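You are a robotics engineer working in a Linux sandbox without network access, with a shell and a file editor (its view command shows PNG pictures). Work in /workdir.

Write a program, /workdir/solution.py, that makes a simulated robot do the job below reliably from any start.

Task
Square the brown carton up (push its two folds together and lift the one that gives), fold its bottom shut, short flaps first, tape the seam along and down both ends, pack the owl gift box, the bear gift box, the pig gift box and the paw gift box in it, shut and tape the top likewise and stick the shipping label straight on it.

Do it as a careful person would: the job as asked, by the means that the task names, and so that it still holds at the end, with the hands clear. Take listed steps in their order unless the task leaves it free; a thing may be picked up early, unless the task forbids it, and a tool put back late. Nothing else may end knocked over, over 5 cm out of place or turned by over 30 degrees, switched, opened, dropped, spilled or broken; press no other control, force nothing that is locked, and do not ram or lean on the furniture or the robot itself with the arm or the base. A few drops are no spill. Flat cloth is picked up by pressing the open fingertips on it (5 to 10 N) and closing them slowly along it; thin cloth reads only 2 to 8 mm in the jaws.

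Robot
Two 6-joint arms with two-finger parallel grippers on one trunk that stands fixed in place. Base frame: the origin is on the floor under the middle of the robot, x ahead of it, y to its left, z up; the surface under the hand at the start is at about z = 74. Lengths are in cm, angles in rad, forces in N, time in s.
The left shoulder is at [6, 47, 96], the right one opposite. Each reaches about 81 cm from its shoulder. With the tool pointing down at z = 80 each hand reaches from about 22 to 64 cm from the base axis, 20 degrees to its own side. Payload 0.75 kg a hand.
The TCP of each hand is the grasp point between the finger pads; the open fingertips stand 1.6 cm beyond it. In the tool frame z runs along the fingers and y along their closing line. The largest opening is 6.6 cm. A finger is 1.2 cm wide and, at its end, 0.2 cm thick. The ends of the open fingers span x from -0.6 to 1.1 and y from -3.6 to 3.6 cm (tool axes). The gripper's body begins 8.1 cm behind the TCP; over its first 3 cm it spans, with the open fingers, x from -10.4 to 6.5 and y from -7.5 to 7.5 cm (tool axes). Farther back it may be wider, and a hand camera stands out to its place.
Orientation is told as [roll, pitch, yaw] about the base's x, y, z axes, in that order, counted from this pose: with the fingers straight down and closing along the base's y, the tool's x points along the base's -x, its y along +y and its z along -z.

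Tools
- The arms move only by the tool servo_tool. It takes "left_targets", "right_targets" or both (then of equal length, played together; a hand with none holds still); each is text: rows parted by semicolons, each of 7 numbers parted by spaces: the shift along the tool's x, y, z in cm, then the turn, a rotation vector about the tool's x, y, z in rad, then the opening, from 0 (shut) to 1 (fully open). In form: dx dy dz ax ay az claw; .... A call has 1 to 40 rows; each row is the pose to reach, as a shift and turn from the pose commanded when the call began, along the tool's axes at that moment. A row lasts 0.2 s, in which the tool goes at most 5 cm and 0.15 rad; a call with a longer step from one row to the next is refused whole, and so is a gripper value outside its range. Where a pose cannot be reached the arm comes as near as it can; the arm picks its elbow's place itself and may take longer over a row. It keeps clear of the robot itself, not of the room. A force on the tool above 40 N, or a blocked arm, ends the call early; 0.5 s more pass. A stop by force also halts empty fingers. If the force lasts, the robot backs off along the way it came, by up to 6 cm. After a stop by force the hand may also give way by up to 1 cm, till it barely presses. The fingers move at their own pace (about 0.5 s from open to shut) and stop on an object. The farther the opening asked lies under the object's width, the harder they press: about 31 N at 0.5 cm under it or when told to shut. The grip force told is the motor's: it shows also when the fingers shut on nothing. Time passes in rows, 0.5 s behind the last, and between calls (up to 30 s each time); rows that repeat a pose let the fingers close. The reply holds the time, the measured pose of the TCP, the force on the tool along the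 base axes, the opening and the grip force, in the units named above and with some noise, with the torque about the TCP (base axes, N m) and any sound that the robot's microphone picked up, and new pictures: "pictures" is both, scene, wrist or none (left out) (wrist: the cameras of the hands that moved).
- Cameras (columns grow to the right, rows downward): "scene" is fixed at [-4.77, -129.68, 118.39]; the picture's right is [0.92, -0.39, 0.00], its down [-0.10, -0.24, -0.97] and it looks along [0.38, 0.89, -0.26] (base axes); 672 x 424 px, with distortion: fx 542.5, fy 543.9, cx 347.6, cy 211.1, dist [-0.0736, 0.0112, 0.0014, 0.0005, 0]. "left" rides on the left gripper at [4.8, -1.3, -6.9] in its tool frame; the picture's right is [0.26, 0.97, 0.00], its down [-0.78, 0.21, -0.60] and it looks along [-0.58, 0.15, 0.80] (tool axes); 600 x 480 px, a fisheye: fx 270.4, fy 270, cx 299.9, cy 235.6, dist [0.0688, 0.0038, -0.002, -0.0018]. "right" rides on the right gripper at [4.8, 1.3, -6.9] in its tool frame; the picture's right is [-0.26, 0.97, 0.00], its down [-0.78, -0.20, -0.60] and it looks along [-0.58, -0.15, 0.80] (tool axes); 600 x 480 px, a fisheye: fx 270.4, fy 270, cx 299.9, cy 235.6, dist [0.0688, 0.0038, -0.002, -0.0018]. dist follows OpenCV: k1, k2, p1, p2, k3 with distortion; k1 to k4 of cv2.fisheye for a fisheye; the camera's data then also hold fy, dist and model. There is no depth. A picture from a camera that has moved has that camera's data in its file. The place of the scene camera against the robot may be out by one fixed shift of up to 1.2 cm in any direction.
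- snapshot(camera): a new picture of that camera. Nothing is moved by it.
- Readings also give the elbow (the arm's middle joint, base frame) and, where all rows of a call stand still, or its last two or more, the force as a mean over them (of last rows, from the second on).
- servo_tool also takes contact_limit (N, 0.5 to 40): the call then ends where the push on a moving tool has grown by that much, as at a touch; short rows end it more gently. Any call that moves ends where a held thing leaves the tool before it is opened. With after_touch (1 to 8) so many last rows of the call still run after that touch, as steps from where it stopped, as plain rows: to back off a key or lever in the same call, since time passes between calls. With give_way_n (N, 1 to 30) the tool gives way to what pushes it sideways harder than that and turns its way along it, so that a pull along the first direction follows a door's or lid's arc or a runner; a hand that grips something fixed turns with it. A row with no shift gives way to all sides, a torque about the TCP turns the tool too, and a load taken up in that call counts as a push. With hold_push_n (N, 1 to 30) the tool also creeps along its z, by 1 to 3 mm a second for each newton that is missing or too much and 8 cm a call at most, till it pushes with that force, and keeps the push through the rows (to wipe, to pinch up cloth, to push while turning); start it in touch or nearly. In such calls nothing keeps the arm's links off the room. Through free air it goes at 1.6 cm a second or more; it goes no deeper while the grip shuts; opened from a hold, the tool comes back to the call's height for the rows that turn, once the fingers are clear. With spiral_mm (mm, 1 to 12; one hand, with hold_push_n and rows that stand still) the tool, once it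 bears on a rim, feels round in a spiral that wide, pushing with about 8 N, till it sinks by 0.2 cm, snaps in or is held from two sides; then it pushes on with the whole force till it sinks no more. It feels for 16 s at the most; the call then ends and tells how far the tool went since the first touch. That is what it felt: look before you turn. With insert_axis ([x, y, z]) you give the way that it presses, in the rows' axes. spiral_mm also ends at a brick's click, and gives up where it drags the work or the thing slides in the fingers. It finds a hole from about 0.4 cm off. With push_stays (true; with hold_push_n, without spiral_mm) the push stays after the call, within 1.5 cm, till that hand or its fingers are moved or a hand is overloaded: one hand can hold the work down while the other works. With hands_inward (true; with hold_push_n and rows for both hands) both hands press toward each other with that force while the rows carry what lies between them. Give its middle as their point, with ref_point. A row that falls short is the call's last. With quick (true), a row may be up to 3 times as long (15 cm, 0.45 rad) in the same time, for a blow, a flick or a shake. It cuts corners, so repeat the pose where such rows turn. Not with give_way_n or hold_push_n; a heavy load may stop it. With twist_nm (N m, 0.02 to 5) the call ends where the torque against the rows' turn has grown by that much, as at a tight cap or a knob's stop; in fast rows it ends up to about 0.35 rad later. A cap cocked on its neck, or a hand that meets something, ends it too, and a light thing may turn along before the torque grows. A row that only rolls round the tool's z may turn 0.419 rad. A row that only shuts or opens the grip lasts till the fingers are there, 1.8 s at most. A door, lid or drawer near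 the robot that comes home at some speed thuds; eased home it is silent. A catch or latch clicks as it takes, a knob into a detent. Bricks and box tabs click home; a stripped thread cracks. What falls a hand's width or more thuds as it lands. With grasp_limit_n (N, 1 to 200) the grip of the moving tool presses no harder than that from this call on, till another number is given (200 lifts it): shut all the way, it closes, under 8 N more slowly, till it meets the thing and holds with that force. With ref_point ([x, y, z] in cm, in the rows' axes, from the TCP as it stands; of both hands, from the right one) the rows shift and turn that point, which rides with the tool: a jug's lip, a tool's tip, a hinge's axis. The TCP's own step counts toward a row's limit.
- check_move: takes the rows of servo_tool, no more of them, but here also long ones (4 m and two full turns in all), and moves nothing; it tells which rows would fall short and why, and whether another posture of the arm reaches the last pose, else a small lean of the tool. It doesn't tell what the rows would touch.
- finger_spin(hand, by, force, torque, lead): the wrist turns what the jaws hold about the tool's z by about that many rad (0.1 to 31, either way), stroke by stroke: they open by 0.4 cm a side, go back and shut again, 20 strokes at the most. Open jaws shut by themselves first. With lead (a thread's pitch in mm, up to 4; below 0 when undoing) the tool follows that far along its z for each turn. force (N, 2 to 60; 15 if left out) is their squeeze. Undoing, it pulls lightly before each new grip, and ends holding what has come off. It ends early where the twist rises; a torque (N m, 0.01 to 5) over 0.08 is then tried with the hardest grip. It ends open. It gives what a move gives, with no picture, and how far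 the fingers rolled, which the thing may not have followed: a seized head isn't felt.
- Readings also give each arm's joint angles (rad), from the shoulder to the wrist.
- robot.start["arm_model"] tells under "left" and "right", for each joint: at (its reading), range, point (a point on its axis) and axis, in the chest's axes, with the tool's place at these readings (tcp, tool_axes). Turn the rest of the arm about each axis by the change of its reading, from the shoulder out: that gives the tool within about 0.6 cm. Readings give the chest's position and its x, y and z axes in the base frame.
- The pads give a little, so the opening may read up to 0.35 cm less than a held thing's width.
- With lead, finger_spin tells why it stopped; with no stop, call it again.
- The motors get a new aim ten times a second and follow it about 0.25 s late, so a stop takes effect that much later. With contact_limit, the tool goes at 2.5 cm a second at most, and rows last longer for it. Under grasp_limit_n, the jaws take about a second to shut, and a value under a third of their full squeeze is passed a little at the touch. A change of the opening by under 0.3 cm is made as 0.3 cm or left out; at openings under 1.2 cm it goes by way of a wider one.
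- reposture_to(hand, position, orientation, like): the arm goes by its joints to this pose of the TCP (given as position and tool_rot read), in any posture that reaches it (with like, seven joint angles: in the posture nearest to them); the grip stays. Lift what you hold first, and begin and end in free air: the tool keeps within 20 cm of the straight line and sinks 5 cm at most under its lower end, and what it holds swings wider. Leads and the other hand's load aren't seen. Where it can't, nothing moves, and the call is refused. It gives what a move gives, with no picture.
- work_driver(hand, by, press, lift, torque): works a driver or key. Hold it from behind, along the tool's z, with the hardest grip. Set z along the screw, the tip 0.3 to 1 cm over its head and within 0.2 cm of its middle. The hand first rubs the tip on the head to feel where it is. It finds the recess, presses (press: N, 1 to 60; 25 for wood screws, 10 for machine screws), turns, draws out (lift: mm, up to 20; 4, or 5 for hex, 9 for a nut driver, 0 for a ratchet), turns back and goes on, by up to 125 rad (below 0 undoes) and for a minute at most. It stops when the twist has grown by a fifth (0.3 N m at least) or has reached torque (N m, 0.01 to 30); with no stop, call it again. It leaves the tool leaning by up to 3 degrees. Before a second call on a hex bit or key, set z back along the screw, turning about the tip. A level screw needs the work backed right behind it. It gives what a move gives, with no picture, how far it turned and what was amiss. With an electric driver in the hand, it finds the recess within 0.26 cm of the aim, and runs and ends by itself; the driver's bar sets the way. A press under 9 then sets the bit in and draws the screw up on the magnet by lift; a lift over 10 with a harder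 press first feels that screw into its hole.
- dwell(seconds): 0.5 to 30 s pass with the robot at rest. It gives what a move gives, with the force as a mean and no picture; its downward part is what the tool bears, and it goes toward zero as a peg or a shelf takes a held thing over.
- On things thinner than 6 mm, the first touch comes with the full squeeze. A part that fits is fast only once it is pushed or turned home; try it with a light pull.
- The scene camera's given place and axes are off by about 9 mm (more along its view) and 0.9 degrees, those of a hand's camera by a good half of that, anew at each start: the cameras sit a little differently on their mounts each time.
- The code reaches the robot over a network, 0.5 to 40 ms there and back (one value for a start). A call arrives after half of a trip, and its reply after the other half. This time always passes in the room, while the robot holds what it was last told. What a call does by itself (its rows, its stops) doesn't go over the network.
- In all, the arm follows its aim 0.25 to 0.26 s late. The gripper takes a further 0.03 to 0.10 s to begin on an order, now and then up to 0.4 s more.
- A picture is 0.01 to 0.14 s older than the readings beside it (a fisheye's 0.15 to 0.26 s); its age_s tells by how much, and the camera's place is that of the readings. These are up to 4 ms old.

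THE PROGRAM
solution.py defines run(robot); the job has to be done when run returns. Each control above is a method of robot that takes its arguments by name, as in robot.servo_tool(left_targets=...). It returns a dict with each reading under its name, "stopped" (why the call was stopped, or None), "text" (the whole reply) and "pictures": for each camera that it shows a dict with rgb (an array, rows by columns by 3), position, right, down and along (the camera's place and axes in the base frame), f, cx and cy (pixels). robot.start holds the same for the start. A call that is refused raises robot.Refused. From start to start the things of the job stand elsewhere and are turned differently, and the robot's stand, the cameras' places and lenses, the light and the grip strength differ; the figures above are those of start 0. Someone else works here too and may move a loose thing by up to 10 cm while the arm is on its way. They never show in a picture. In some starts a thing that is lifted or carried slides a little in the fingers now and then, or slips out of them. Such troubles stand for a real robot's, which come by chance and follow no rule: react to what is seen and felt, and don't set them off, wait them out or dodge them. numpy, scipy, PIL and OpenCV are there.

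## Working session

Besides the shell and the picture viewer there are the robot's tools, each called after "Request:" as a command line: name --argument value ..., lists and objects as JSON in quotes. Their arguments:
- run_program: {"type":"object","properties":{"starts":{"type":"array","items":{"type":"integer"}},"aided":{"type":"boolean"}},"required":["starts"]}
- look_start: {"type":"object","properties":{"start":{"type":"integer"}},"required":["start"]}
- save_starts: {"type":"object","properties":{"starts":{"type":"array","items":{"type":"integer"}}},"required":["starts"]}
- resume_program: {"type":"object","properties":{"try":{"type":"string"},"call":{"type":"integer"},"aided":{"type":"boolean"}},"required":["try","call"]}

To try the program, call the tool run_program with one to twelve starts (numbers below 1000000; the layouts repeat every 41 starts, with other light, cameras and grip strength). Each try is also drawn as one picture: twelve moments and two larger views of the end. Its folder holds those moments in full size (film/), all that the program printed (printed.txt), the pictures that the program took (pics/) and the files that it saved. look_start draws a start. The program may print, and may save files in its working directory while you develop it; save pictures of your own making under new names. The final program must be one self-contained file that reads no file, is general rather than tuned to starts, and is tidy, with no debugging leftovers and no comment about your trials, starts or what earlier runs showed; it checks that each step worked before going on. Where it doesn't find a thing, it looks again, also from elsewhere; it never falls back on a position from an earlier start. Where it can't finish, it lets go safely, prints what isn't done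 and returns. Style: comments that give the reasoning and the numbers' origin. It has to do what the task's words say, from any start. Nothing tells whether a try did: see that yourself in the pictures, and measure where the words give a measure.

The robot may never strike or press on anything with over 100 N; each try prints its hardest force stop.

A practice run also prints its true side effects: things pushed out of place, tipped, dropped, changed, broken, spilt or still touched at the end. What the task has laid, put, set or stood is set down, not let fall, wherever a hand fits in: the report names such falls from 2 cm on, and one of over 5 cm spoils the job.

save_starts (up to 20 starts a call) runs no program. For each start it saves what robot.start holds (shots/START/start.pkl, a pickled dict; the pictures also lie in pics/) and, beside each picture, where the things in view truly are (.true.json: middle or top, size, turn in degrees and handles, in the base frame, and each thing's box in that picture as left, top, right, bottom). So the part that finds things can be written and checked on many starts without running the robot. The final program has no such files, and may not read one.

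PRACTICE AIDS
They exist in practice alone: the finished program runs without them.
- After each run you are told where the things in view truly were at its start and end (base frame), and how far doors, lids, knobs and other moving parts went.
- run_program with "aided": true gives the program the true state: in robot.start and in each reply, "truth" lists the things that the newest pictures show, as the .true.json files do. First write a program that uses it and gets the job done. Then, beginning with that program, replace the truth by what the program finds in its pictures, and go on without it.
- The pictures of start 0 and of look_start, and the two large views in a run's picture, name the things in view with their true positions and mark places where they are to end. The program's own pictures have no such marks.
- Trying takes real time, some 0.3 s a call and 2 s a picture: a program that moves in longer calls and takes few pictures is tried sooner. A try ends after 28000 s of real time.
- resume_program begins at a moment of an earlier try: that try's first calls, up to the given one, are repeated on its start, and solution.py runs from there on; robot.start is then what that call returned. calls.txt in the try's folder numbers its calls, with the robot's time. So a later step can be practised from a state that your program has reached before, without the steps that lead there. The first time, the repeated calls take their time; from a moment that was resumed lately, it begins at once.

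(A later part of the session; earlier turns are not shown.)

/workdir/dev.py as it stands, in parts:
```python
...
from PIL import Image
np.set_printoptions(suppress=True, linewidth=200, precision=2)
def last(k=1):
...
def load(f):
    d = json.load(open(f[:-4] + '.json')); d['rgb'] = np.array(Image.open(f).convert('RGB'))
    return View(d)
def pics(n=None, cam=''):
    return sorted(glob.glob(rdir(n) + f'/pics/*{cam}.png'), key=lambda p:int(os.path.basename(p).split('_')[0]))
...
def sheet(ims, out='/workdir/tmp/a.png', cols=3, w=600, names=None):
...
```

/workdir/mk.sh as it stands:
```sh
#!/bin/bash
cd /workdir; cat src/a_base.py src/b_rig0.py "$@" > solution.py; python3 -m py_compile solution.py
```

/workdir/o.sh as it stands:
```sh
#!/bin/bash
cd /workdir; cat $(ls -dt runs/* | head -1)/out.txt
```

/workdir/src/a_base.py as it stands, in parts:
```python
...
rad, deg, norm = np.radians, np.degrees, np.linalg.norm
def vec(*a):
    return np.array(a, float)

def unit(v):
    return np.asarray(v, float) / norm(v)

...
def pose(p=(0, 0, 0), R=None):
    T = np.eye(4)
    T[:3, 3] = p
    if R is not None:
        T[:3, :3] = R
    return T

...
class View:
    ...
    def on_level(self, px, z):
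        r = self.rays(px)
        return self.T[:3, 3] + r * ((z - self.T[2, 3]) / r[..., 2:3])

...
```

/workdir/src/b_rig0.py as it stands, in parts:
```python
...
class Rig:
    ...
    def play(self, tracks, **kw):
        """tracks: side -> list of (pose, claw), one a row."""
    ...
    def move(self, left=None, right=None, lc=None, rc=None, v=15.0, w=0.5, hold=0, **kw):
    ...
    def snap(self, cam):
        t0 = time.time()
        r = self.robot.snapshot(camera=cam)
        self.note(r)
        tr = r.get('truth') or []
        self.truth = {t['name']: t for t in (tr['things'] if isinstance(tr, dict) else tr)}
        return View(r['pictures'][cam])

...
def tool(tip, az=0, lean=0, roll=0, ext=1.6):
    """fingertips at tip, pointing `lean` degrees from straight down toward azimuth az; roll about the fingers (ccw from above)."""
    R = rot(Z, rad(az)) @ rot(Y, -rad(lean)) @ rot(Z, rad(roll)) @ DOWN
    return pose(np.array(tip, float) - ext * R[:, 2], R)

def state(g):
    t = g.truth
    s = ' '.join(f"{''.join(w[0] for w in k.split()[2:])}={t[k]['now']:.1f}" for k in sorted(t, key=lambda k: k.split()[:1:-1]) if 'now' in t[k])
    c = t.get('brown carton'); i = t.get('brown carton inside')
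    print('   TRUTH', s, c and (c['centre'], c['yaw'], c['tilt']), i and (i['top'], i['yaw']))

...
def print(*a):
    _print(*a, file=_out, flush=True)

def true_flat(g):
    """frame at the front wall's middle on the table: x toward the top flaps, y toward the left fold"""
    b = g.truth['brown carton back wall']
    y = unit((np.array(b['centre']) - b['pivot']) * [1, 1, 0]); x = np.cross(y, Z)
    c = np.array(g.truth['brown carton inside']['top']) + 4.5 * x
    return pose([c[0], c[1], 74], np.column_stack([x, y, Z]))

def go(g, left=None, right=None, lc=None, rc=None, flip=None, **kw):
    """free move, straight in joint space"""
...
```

View /workdir/tmp/a.png

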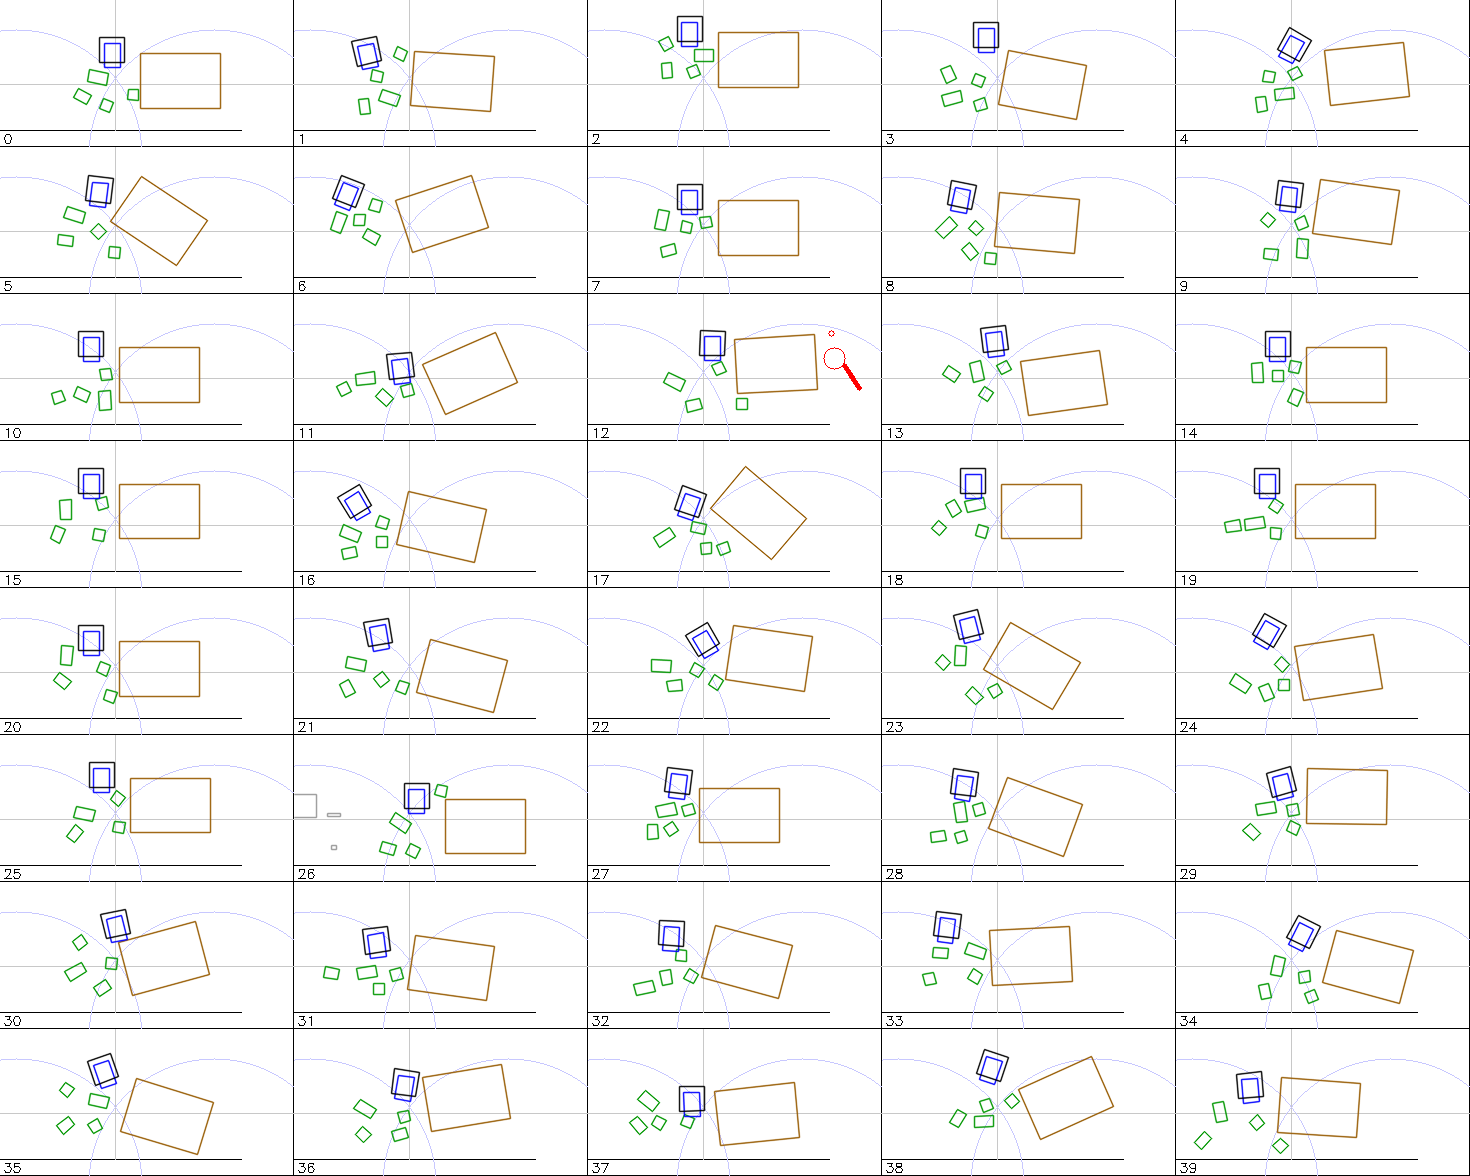

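```bash
cd /workdir && cat exp/e12.py exp/e15.py; for r in 017 018 022; do echo == $r; cut -c1-130 runs/${r}_*/out.txt | sed 's/[bflr][bt]f=[-0-9.]* //g' | cut -c1-90; done; python3 - <<'E'
from dev import *
f=pics(35,'left')[-1:]+pics(35,'right')[-1:]+pics(35,'scene')[-1:]
for r in (41,42): f+=[pics(r,'left')[0],pics(r,'right')[0],pics(r,'scene')[0]]
sheet(f,cols=3,w=480)
v=load('start0/pics/000_scene.png'); print(v.on_level([[178,208],[205,208],[225,205]],83.3))
E
```

```text
def main(g):
    C = g.mem['C']; ey = C[:3, 1]; ex = C[:3, 0]
    T0 = g.now['right']; F0 = apply(T0, [0.25, 0, 1.6])
    H = F0 + 16 * (np.cos(rad(7.5)) * ey - np.sin(rad(7.5)) * Z) - 1.5 * ey
    def R(th, push=0.8):
        F = H + 16 * (-np.cos(rad(th)) * ey + np.sin(rad(th)) * Z)
        F = F + push * unit(H + 22 * ey - F)
        return pose(F, rot(ex, rad(np.interp(th, [0, 90, 130], [0, -15, -20])))) @ pose(-F0) @ T0
    Lp = shifted(g.cmd['left'], ey * 2.2 + ex * 1.5 - Z * 0.5)
    g.move(right=[R(t, p) for t, p in ((10, 3.5), (14, 3), (18, 2), (22, 1.2))], left=[blend(g.cmd['left'], Lp, s) for s in (0, .3, .6, 1)], v=3, pictures='scene'); state(g)
    for a, b in ((22, 55), (55, 90), (90, 110)):
        g.move(right=[R(t) for t in np.linspace(a, b, 8)[1:]], v=6, pictures='both'); state(g)
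    g.move(right=shifted(R(100, -2), -4 * ey), v=5, pictures='scene'); state(g)
    g.move(right=R(60, -8), v=5, pictures='scene'); state(g)
    g.move(right=g.cmd['right'], hold=30, pictures='scene'); state(g)
def main(g):
    g.snap('scene')
    H = hinge(g, 'right'); print(H)
    R0 = rot(X, rad(15)) @ rot(Z, rad(90)) @ DOWN
    P = lambda x, z, y=1: H @ pose(vec(x, y, z) - 1.6 * R0[:, 2], R0)
    go(g, right=P(-2, 12), rc=0)
    g.move(right=[P(-1.8, 7.5), P(1.5, 5.5), P(3.5, 4.2)], v=5, pictures='scene'); state(g)
    g.move(right=P(0, 9), v=8, pictures='scene'); state(g)
    g.move(right=[P(0, 6.5), P(3.5, 4.2), P(5, 0.4)], v=6, pictures='scene'); state(g)
    g.move(right=P(2, 8), v=8, pictures='scene'); state(g)
    g.move(right=[P(3, 4.2), P(5, 0.4), P(4.5, -3.4)], v=6, pictures='scene'); state(g)
    g.move(right=P(4, 8), v=8, pictures='scene'); state(g)
    g.move(right=[P(3, 4.2), P(5, 0.4), P(4.5, -3.4)], v=6, hold=40, pictures='scene'); state(g)
    g.move(right=P(4, 8), v=8, pictures='scene'); state(g)
== 017
#1 t=3 l p=43.7 5.7 84.6 e=-0.3 0.1 -0.7 er=1 F=-2 2 -0 w=0.0
#1 t=3 r p=33.4 -36.1 85.3 e=0.2 0.1 -0.1 er=1 F=3 0 -1 w=0.0
#2 t=5 l p=43.6 5.3 76.1 e=-0.3 0.2 -0.7 er=1 F=-2 2 1 w=0.0
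#2 t=5 r p=33.2 -35.6 76.8 e=-0.0 0.2 -0.1 er=0 F=-1 -1 1 w=0.0
#3 t=6 l p=43.7 5.0 75.9 e=-0.2 0.3 0.0 er=1 F=-0 -2 3 w=0.0
   STOPPED stopped in row 1 (left hand): touch
#4 t=8 r p=33.5 -35.6 75.3 e=-0.1 0.2 0.3 er=1 F=-1 0 3 w=0.0
   STOPPED stopped in row 2 (right hand): touch
touch 0.599356729137611 -0.05564064605511021
#5 t=9 r p=33.2 -35.6 77.7 e=-0.1 0.2 0.3 er=1 F=2 1 -2 w=0.0
#6 t=11 r p=33.5 -35.1 76.4 e=0.1 0.2 0.3 er=1 F=-1 -0 2 w=0.0
#7 t=13 r p=34.2 -32.9 76.0 e=0.1 -0.5 0.1 er=1 F=-2 -6 -0 w=0.0
   TRUTH bw=178.0 lw=2.0 rw=2.0 ([41.8, -5.4, 74.4], -104.0, 1) ([37.5, -4.4, 82
#8 t=14 l p=45.0 6.2 75.9 e=1.2 1.8 -0.0 er=2 F=-3 11 3 w=0.0
#8 t=14 r p=34.4 -32.8 76.2 e=0.2 -1.1 0.0 er=2 F=-3 -10 -2 w=0.0
   TRUTH bw=178.0 lw=2.0 rw=2.0 ([42.0, -5.3, 74.4], -104.0, 1) None
#9 t=15 l p=45.3 6.3 75.9 e=1.5 2.3 0.0 er=2 F=-5 14 7 w=0.0
#9 t=15 r p=34.7 -32.6 76.5 e=0.3 -1.6 -0.1 er=3 F=-3 -14 -2 w=0.0
   TRUTH bw=178.0 lw=2.0 rw=2.0 ([42.3, -5.3, 74.5], -105.0, 1) ([38.1, -4.2, 82
#10 t=16 l p=46.0 6.6 75.9 e=2.4 3.0 0.0 er=3 F=-1 14 5 w=0.0
#10 t=16 r p=34.9 -32.1 76.9 e=0.3 -1.8 -0.2 er=3 F=-4 -14 -1 w=0.0
   TRUTH bw=176.9 lw=3.1 rw=3.1 ([42.9, -4.9, 74.5], -106.0, 1) ([38.8, -3.7, 82
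#11 t=18 l p=46.6 6.8 75.9 e=3.0 3.6 0.0 er=3 F=-1 18 6 w=0.0
#11 t=18 r p=35.1 -31.8 77.2 e=0.3 -2.1 -0.2 er=3 F=-5 -16 -2 w=0.0
   TRUTH bw=173.6 lw=6.4 rw=6.4 ([43.3, -4.7, 74.4], -106.0, 1) ([39.0, -3.6, 82
#12 t=19 l p=47.2 7.0 75.9 e=3.7 4.1 0.0 er=4 F=-1 18 7 w=0.0
#12 t=19 r p=35.3 -31.4 77.5 e=0.4 -2.5 -0.3 er=4 F=-4 -20 -1 w=0.0
   TRUTH bw=172.5 lw=7.5 rw=7.5 ([43.8, -4.5, 74.3], -107.0, 1) ([39.5, -3.4, 82
== 018
restored /workdir/runs/017_start16/cmds.pkl 12
#1 t=21 l p=47.2 6.7 75.9 e=1.7 2.1 0.5 er=2 F=-2 8 6 w=0.0
#1 t=21 r p=35.3 -31.1 81.6 e=-0.2 -0.5 0.3 er=1 F=1 -2 -2 w=0.0
   TRUTH bw=174.5 lw=5.5 rw=5.5 ([43.8, -4.7, 75.6], -107.0, 6) ([40.0, -2.7, 8
#2 t=24 r p=36.6 -26.1 88.5 e=-0.1 -0.7 0.2 er=1 F=-2 -4 -0 w=0.0
   TRUTH bw=132.8 lw=47.2 rw=47.2 ([43.6, -4.9, 74.7], -107.0, 2) ([39.6, -3.6,
#3 t=28 r p=39.0 -17.4 92.0 e=0.2 -0.9 0.9 er=1 F=-9 -11 14 w=0.0
   TRUTH bw=95.2 lw=84.8 rw=84.8 ([43.7, -5.1, 74.5], -107.0, 1) ([39.4, -4.0, 
#4 t=30 r p=40.7 -13.0 90.0 e=0.7 -1.9 -0.1 er=2 F=-4 -10 0 w=0.0
   TRUTH bw=47.4 lw=132.6 rw=132.6 ([42.5, -11.5, 76.3], -106.0, 8) ([37.7, -11.
#5 t=32 r p=38.0 -19.9 92.9 e=-0.0 -0.2 0.3 er=1 F=2 3 1 w=0.0
   TRUTH bw=108.1 lw=71.9 rw=71.9 ([42.1, -9.3, 74.2], -109.0, 0) None
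#6 t=35 r p=35.0 -32.3 93.2 e=-0.1 -0.3 0.4 er=1 F=2 1 -1 w=0.0
   TRUTH bw=111.9 lw=68.1 rw=68.1 ([42.1, -9.3, 74.2], -109.0, 0) None
#7 t=42 r p=34.9 -32.4 93.1 e=-0.2 -0.3 0.4 er=1 F=2 1 -0 w=0.0
   TRUTH bw=111.9 lw=68.1 rw=68.1 ([42.1, -9.3, 74.2], -109.0, 0) None
== 022
restored /workdir/runs/018_start16/cmds.pkl 4
#1 t=34 l p=35.2 28.9 97.9 e=-0.3 0.2 0.5 er=1 F=2 -1 -1 w=0.0
   TRUTH bw=61.4 lw=118.6 rw=118.6 ([41.7, -8.3, 74.2], -103.0, 0) ([37
#2 t=38 r p=44.1 -4.8 87.5 e=1.6 0.1 5.0 er=5 F=-10 -15 33 w=0.0
   TRUTH bw=45.0 lw=135.0 rw=135.0 ([44.7, -5.0, 74.2], -101.0, 0) ([40
#3 t=40 r p=41.6 -8.1 88.0 e=-0.2 -0.3 -0.1 er=1 F=3 4 -0 w=0.0
   TRUTH bw=47.2 lw=132.8 rw=132.8 ([42.1, -7.9, 74.2], -103.0, 0) ([37
#4 t=41 r p=40.6 -12.8 91.3 e=-0.1 -0.3 -0.1 er=1 F=2 3 -0 w=0.0
   TRUTH bw=67.2 lw=112.8 rw=112.8 ([41.3, -10.4, 74.2], -104.0, 0) ([37.
#5 t=43 r p=39.5 -18.2 92.8 e=-0.1 -0.3 0.2 er=1 F=3 2 0 w=0.0
   TRUTH bw=92.2 lw=87.8 rw=87.8 ([41.3, -10.4, 74.2], -104.0, 0
#6 t=45 r p=39.2 -19.6 96.3 e=-0.1 -0.2 0.1 er=1 F=1 0 -2 w=0.0
   TRUTH bw=93.3 lw=86.7 rw=86.7 ([41.3, -10.4, 74.2], -104.0, 0) ([37.0,Traceback (most recent call last):
  File "<stdin>", line 3, in <module>
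IndexError: list index out of range
```

View /workdir/tmp/a.png

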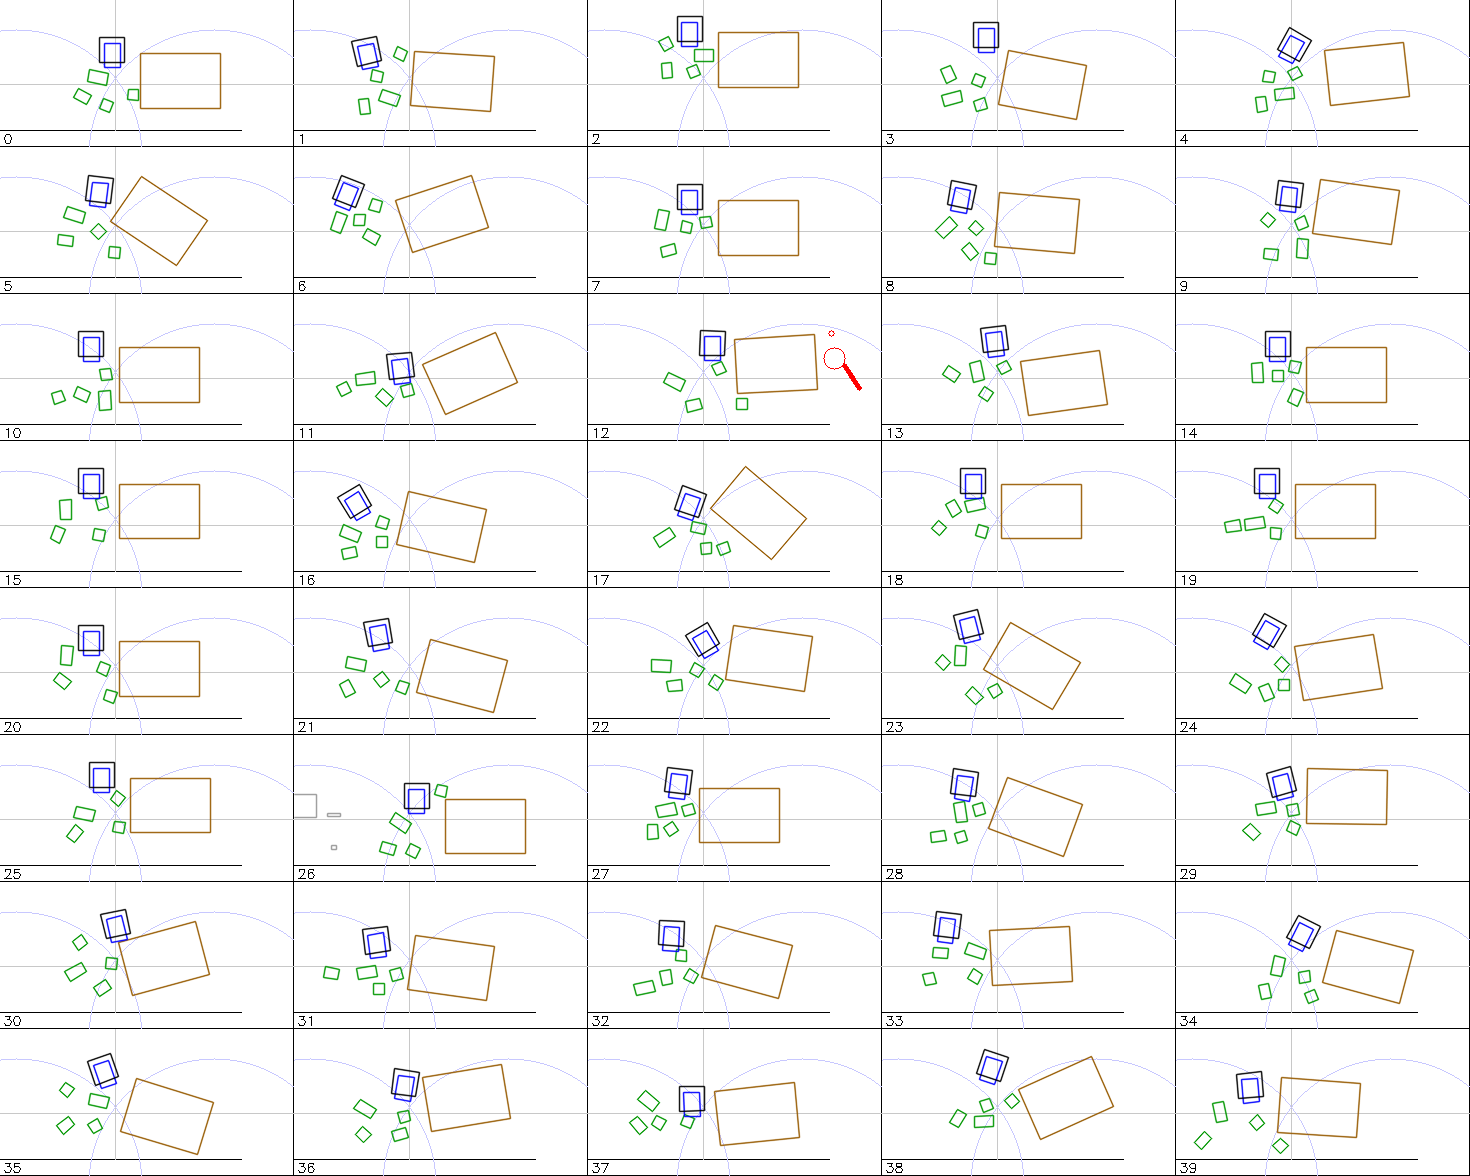

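```bash
cd /workdir && sed -i "s#^np.set_printoptions#if os.path.exists('/workdir/tmp/a.png'): os.remove('/workdir/tmp/a.png')\nnp.set_printoptions#" dev.py && cat > exp/e49.py <<'E'
def main(g):
    C = true_flat(g)
    W = lambda *f: np.r_[C[:3, :3] @ f, 0, 0, 0]
    for claw, d in ((1, 3), (0, -3)):
        D = lambda x, z: C @ tool([x, -8, z], 0, 0)
        go(g, right=D(0, 5), rc=claw); g.move(right=D(0, 1.3), v=5)
        g.play({'right': [(D(x, 1.3), claw, W(0, 0, -6)) for x in (0, 0, *np.linspace(0, d, 6))]})
        g.move(right=D(d, 7), pictures='scene'); state(g)
    g.snap('right'); C = true_flat(g)
    def L(y, z): return C @ tool([0, y, z], -90, 35, 90) @ pose([-.25, 0, 0])
    def R(y, z, lean=22): return C @ tool([0, y, z], 90, lean, -90) @ pose([-.25, 3.3, 0])
    go(g, left=L(12.5, 10), right=R(-28.5, 10), lc=0, rc=1)
    g.move(left=L(12.3, -.3), right=R(-28.3, -.1), v=5)
    zl = g.now['left'][2, 3] - L(0, 0)[2, 3]; zr = g.now['right'][2, 3] - R(0, 0)[2, 3]
    g.move(left=L(11.2, zl - .4), right=R(-27, zr), v=3)
    def rows(P):
        o = {'left': [], 'right': []}
        for th, f in P:
            p = vec(0, -11 - 16 * np.cos(rad(th)), 16 * np.sin(rad(th)))
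            F = f * unit(vec(0, 11, 0) - p)
            o['left'].append((L(11.2, zl), 0, W(0, -F[1], -5)))
            o['right'].append((R(p[1], p[2] + zr - .55), 1, W(*F)))
        return o
    g.play(rows([(2, f) for f in np.linspace(1, 12, 9)]), pictures='both'); state(g)
    g.play(rows([(t, 12) for t in np.linspace(2, 8, 6)]), pictures='scene'); state(g)
    g.play(rows([(t, 12) for t in np.linspace(9, 20, 6)]), pictures='scene'); state(g)
    g.play(rows(zip(np.linspace(22, 50, 10), np.linspace(12, 9, 10))), pictures='scene'); state(g)
    g.play(rows(zip(np.linspace(53, 90, 12), np.linspace(9, 8, 12))), pictures='both'); state(g)
    g.mem['C'] = C; g.mem['z'] = zl, zr
E
./mk.sh exp/e49.py; python3 dry.py 16 2>&1 | head
```

```text
dry end 17 calls 29 s
```

Request:
run_program --starts '[16]' --aided true

```text
start 16: the program ran to its end; ended at 30 s after 17 calls; force stops 1, the hardest at 44 N; side effects: pk carton right is still touched; pk carton back is still touched; pk carton left is still touched; picture: runs/059_start16/film.png
truly, at the start (base frame, cm): brown carton middle [40.6, -7.4, 74.2], turned -103.0 degrees; owl gift box middle [35.8, 28.1, 76.1], turned -113.0 degrees; brown carton inside top [36.3, -6.4, 82.3], turned -103.0 degrees; bear gift box middle [26.8, 28.5, 75.6], turned -78.0 degrees; pig gift box middle [41.0, 12.7, 75.7], turned -110.0 degrees; paw gift box middle [31.7, 13.2, 75.4], turned -90.0 degrees; shipping label middle [48.9, 24.8, 81.5], turned -59.0 degrees; label feeder middle [51.1, 26.2, 77.7], turned -59.0 degrees; brown carton left bottom flap middle [32.8, -2.5, 74.8], turned to 0.0 degrees (shut 90.0, open 0.0); brown carton front bottom flap middle [31.7, -5.4, 74.2], turned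 to 0.0 degrees (shut 90.0, open 0.0); brown carton back bottom flap middle [28.1, -20.9, 75.1], turned to 0.0 degrees (shut 90.0, open 0.0); brown carton left wall middle [41.3, -4.5, 74.8], turned to 2.0 degrees (shut 90.0, open 0.0); brown carton right bottom flap middle [27.8, -23.9, 74.5], turned to -0.0 degrees (shut 90.0, open 0.0); brown carton back wall middle [37.0, -23.0, 75.1], turned to 178.0 degrees (shut 90.0, open 0.0); brown carton right wall middle [36.3, -26.0, 74.5], turned to 2.0 degrees (shut 90.0, open 0.0); brown carton left top flap middle [49.8, -6.5, 74.8], turned to 0.0 degrees (shut 90.0, open 0.0)
truly, at the end (base frame, cm): brown carton middle [41.8, -5.1, 80.9], turned -96.0 degrees; owl gift box middle [35.8, 28.1, 76.1], turned -113.0 degrees; brown carton inside top [38.0, 0.3, 87.5], turned -96.0 degrees; bear gift box middle [26.8, 28.5, 75.6], turned -78.0 degrees; pig gift box middle [41.1, 12.7, 75.7], turned -110.0 degrees; paw gift box middle [31.7, 13.2, 75.4], turned -90.0 degrees; shipping label middle [48.9, 24.8, 81.5], turned -59.0 degrees; brown carton right wall middle [40.2, -20.0, 92.8], turned to 2.0 degrees (shut 90.0, open 0.0); brown carton back wall middle [40.5, -17.2, 91.4], turned to 178.0 degrees (shut 90.0, open 0.0); brown carton left wall middle [42.1, -2.4, 79.6], turned to 2.0 degrees (shut 90.0, open 0.0); brown carton right top flap middle [48.9, -20.9, 92.6], turned to -0.0 degrees (shut 90.0, open 0.0); brown carton right bottom flap middle [31.6, -18.9, 92.9], turned to -0.0 degrees (shut 90.0, open 0.0); brown carton back top flap middle [49.6, -18.2, 91.3], turned to 0.0 degrees (shut 90.0, open 0.0); brown carton back bottom flap middle [31.5, -16.1, 91.6], turned to 0.0 degrees (shut 90.0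, open 0.0); brown carton left top flap middle [50.8, -3.4, 79.5], turned to 0.0 degrees (shut 90.0, open 0.0); brown carton left bottom flap middle [33.4, -1.3, 79.8], turned to 0.0 degrees (shut 90.0, open 0.0)
truly, parts that move: brown carton left bottom flap turns from 90 (shut) to 0 (open) degrees: 0 at the start, 0 to 0 on the way, 0 at the end; brown carton front bottom flap turns from 90 (shut) to 0 (open) degrees: 0 at the start, 0 to 0 on the way, 0 at the end; brown carton back bottom flap turns from 90 (shut) to 0 (open) degrees: 0 at the start, 0 to 0 on the way, 0 at the end; brown carton left wall turns from 90 (shut) to 0 (open) degrees: 2 at the start, 2 to 2 on the way, 2 at the end; brown carton right bottom flap turns from 90 (shut) to 0 (open) degrees: -0 at the start, -0 to -0 on the way, -0 at the end; brown carton back wall turns from 90 (shut) to 0 (open) degrees: 178 at the start, 178 to 178 on the way, 178 at the end; brown carton right wall turns from 90 (shut) to 0 (open) degrees: 2 at the start, 2 to 2 on the way, 2 at the end; brown carton left top flap turns from 90 (shut) to 0 (open) degrees: 0 at the start, 0 to 0 on the way, 0 at the end
```

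```bash
cd /workdir && ./o.sh | sed 's/[bflr][bt]f=[-0-9.]* //g; s/[bl]w=[0-9.]* //g' | cut -c1-170; python3 dev.py all 5 340 '3:'
```

```text
#1 t=2 r p=38.7 -15.4 80.6 e=-0.2 -0.1 0.0 er=1 F=-0 0 1 w=6.6
#2 t=4 r p=38.8 -15.3 77.1 e=-0.1 -0.0 0.2 er=1 F=-4 -4 13 w=6.51
#3 t=6 r p=40.8 -14.8 77.1 e=-1.0 1.1 0.2 er=3 F=-8 -2 17 w=6.55
#4 t=7 r p=41.8 -16.2 82.0 e=-0.0 -0.3 -0.6 er=1 F=1 -1 -3 w=6.6
   TRUTH rw=2.0 ([42.7, -7.2, 74.2], -103.0, 0) ([38.3, -6.2, 82.3], -103.0)
#5 t=8 r p=38.6 -15.2 80.0 e=-0.2 -0.0 -0.6 er=1 F=2 3 -0 w=0.0
#6 t=9 r p=38.7 -15.2 76.9 e=-0.2 0.0 0.0 er=1 F=-2 -3 12 w=0.0
#7 t=11 r p=36.7 -14.9 77.0 e=0.8 -0.4 0.1 er=1 F=5 2 8 w=0.0
#8 t=12 r p=35.8 -14.5 82.1 e=-0.2 0.1 -0.5 er=1 F=-0 1 -2 w=0.0
   TRUTH rw=2.0 ([40.5, -7.0, 74.2], -104.0, 0) ([36.2, -6.0, 82.3], -104.0)
#10 t=14 l p=43.7 5.9 84.5 e=-0.3 -0.0 -0.8 er=1 F=-2 2 0 w=0.0
#10 t=14 r p=34.7 -32.6 86.7 e=0.1 -0.1 -0.0 er=1 F=3 1 -1 w=6.59
#11 t=17 l p=44.1 4.9 75.8 e=0.2 -0.8 0.8 er=1 F=-3 3 15 w=0.0
#11 t=17 r p=34.8 -32.3 76.8 e=0.1 -0.1 0.2 er=1 F=-8 -7 23 w=6.58
#12 t=18 l p=44.1 4.8 75.9 e=0.4 0.2 0.4 er=0 F=-6 8 16 w=0.0
#12 t=18 r p=35.0 -32.2 76.8 e=-0.0 -1.3 -0.0 er=3 F=-13 -15 24 w=6.6
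#13 t=21 l p=44.0 4.8 76.0 e=0.3 0.1 0.1 er=1 F=5 13 7 w=0.0
#13 t=21 r p=35.0 -30.6 76.9 e=-0.0 0.4 0.0 er=1 F=-4 -15 4 w=6.6
   TRUTH rw=2.0 ([40.5, -6.6, 74.2], -104.0, 0) ([36.2, -5.5, 82.4], -104.0)
#14 t=23 l p=43.9 4.7 75.9 e=0.2 0.0 0.1 er=1 F=6 11 7 w=0.0
#14 t=23 r p=34.8 -30.5 78.4 e=-0.2 0.3 -0.1 er=1 F=-2 -12 -2 w=6.6
   TRUTH rw=2.0 ([40.4, -6.6, 74.6], -104.0, 2) ([36.2, -5.2, 82.8], -104.0)
#15 t=24 l p=43.9 4.7 75.9 e=0.2 0.0 0.1 er=1 F=7 13 9 w=0.0
#15 t=24 r p=35.2 -30.2 81.5 e=-0.0 -0.1 -0.2 er=1 F=-2 -14 -1 w=6.6
   TRUTH rw=2.0 ([40.5, -6.6, 75.5], -104.0, 7) ([36.4, -4.6, 83.6], -104.0)
#16 t=27 l p=43.6 4.5 75.9 e=-0.0 -0.1 0.1 er=1 F=4 7 8 w=0.0
#16 t=27 r p=36.1 -24.4 88.5 e=-0.3 1.1 -0.1 er=2 F=-0 -2 -1 w=6.6
   TRUTH rw=2.0 ([40.7, -5.9, 79.0], -103.0, 26) ([37.1, -1.5, 86.3], -103.0)
#17 t=30 l p=43.5 4.5 75.9 e=0.0 0.0 0.0 er=0 F=0 0 2 w=0.0
#17 t=30 r p=40.6 -20.1 92.9 e=0.0 0.0 0.0 er=0 F=2 -2 2 w=6.6
   STOPPED stopped in row 12 (right hand): the force on the tool passed its limit at 44 N (the readings are from after the stop); the commanded pose is now the measured o
   TRUTH rw=2.0 ([41.8, -5.1, 80.9], -96.0, 38) ([38.0, 0.3, 87.5], -96.0)
```

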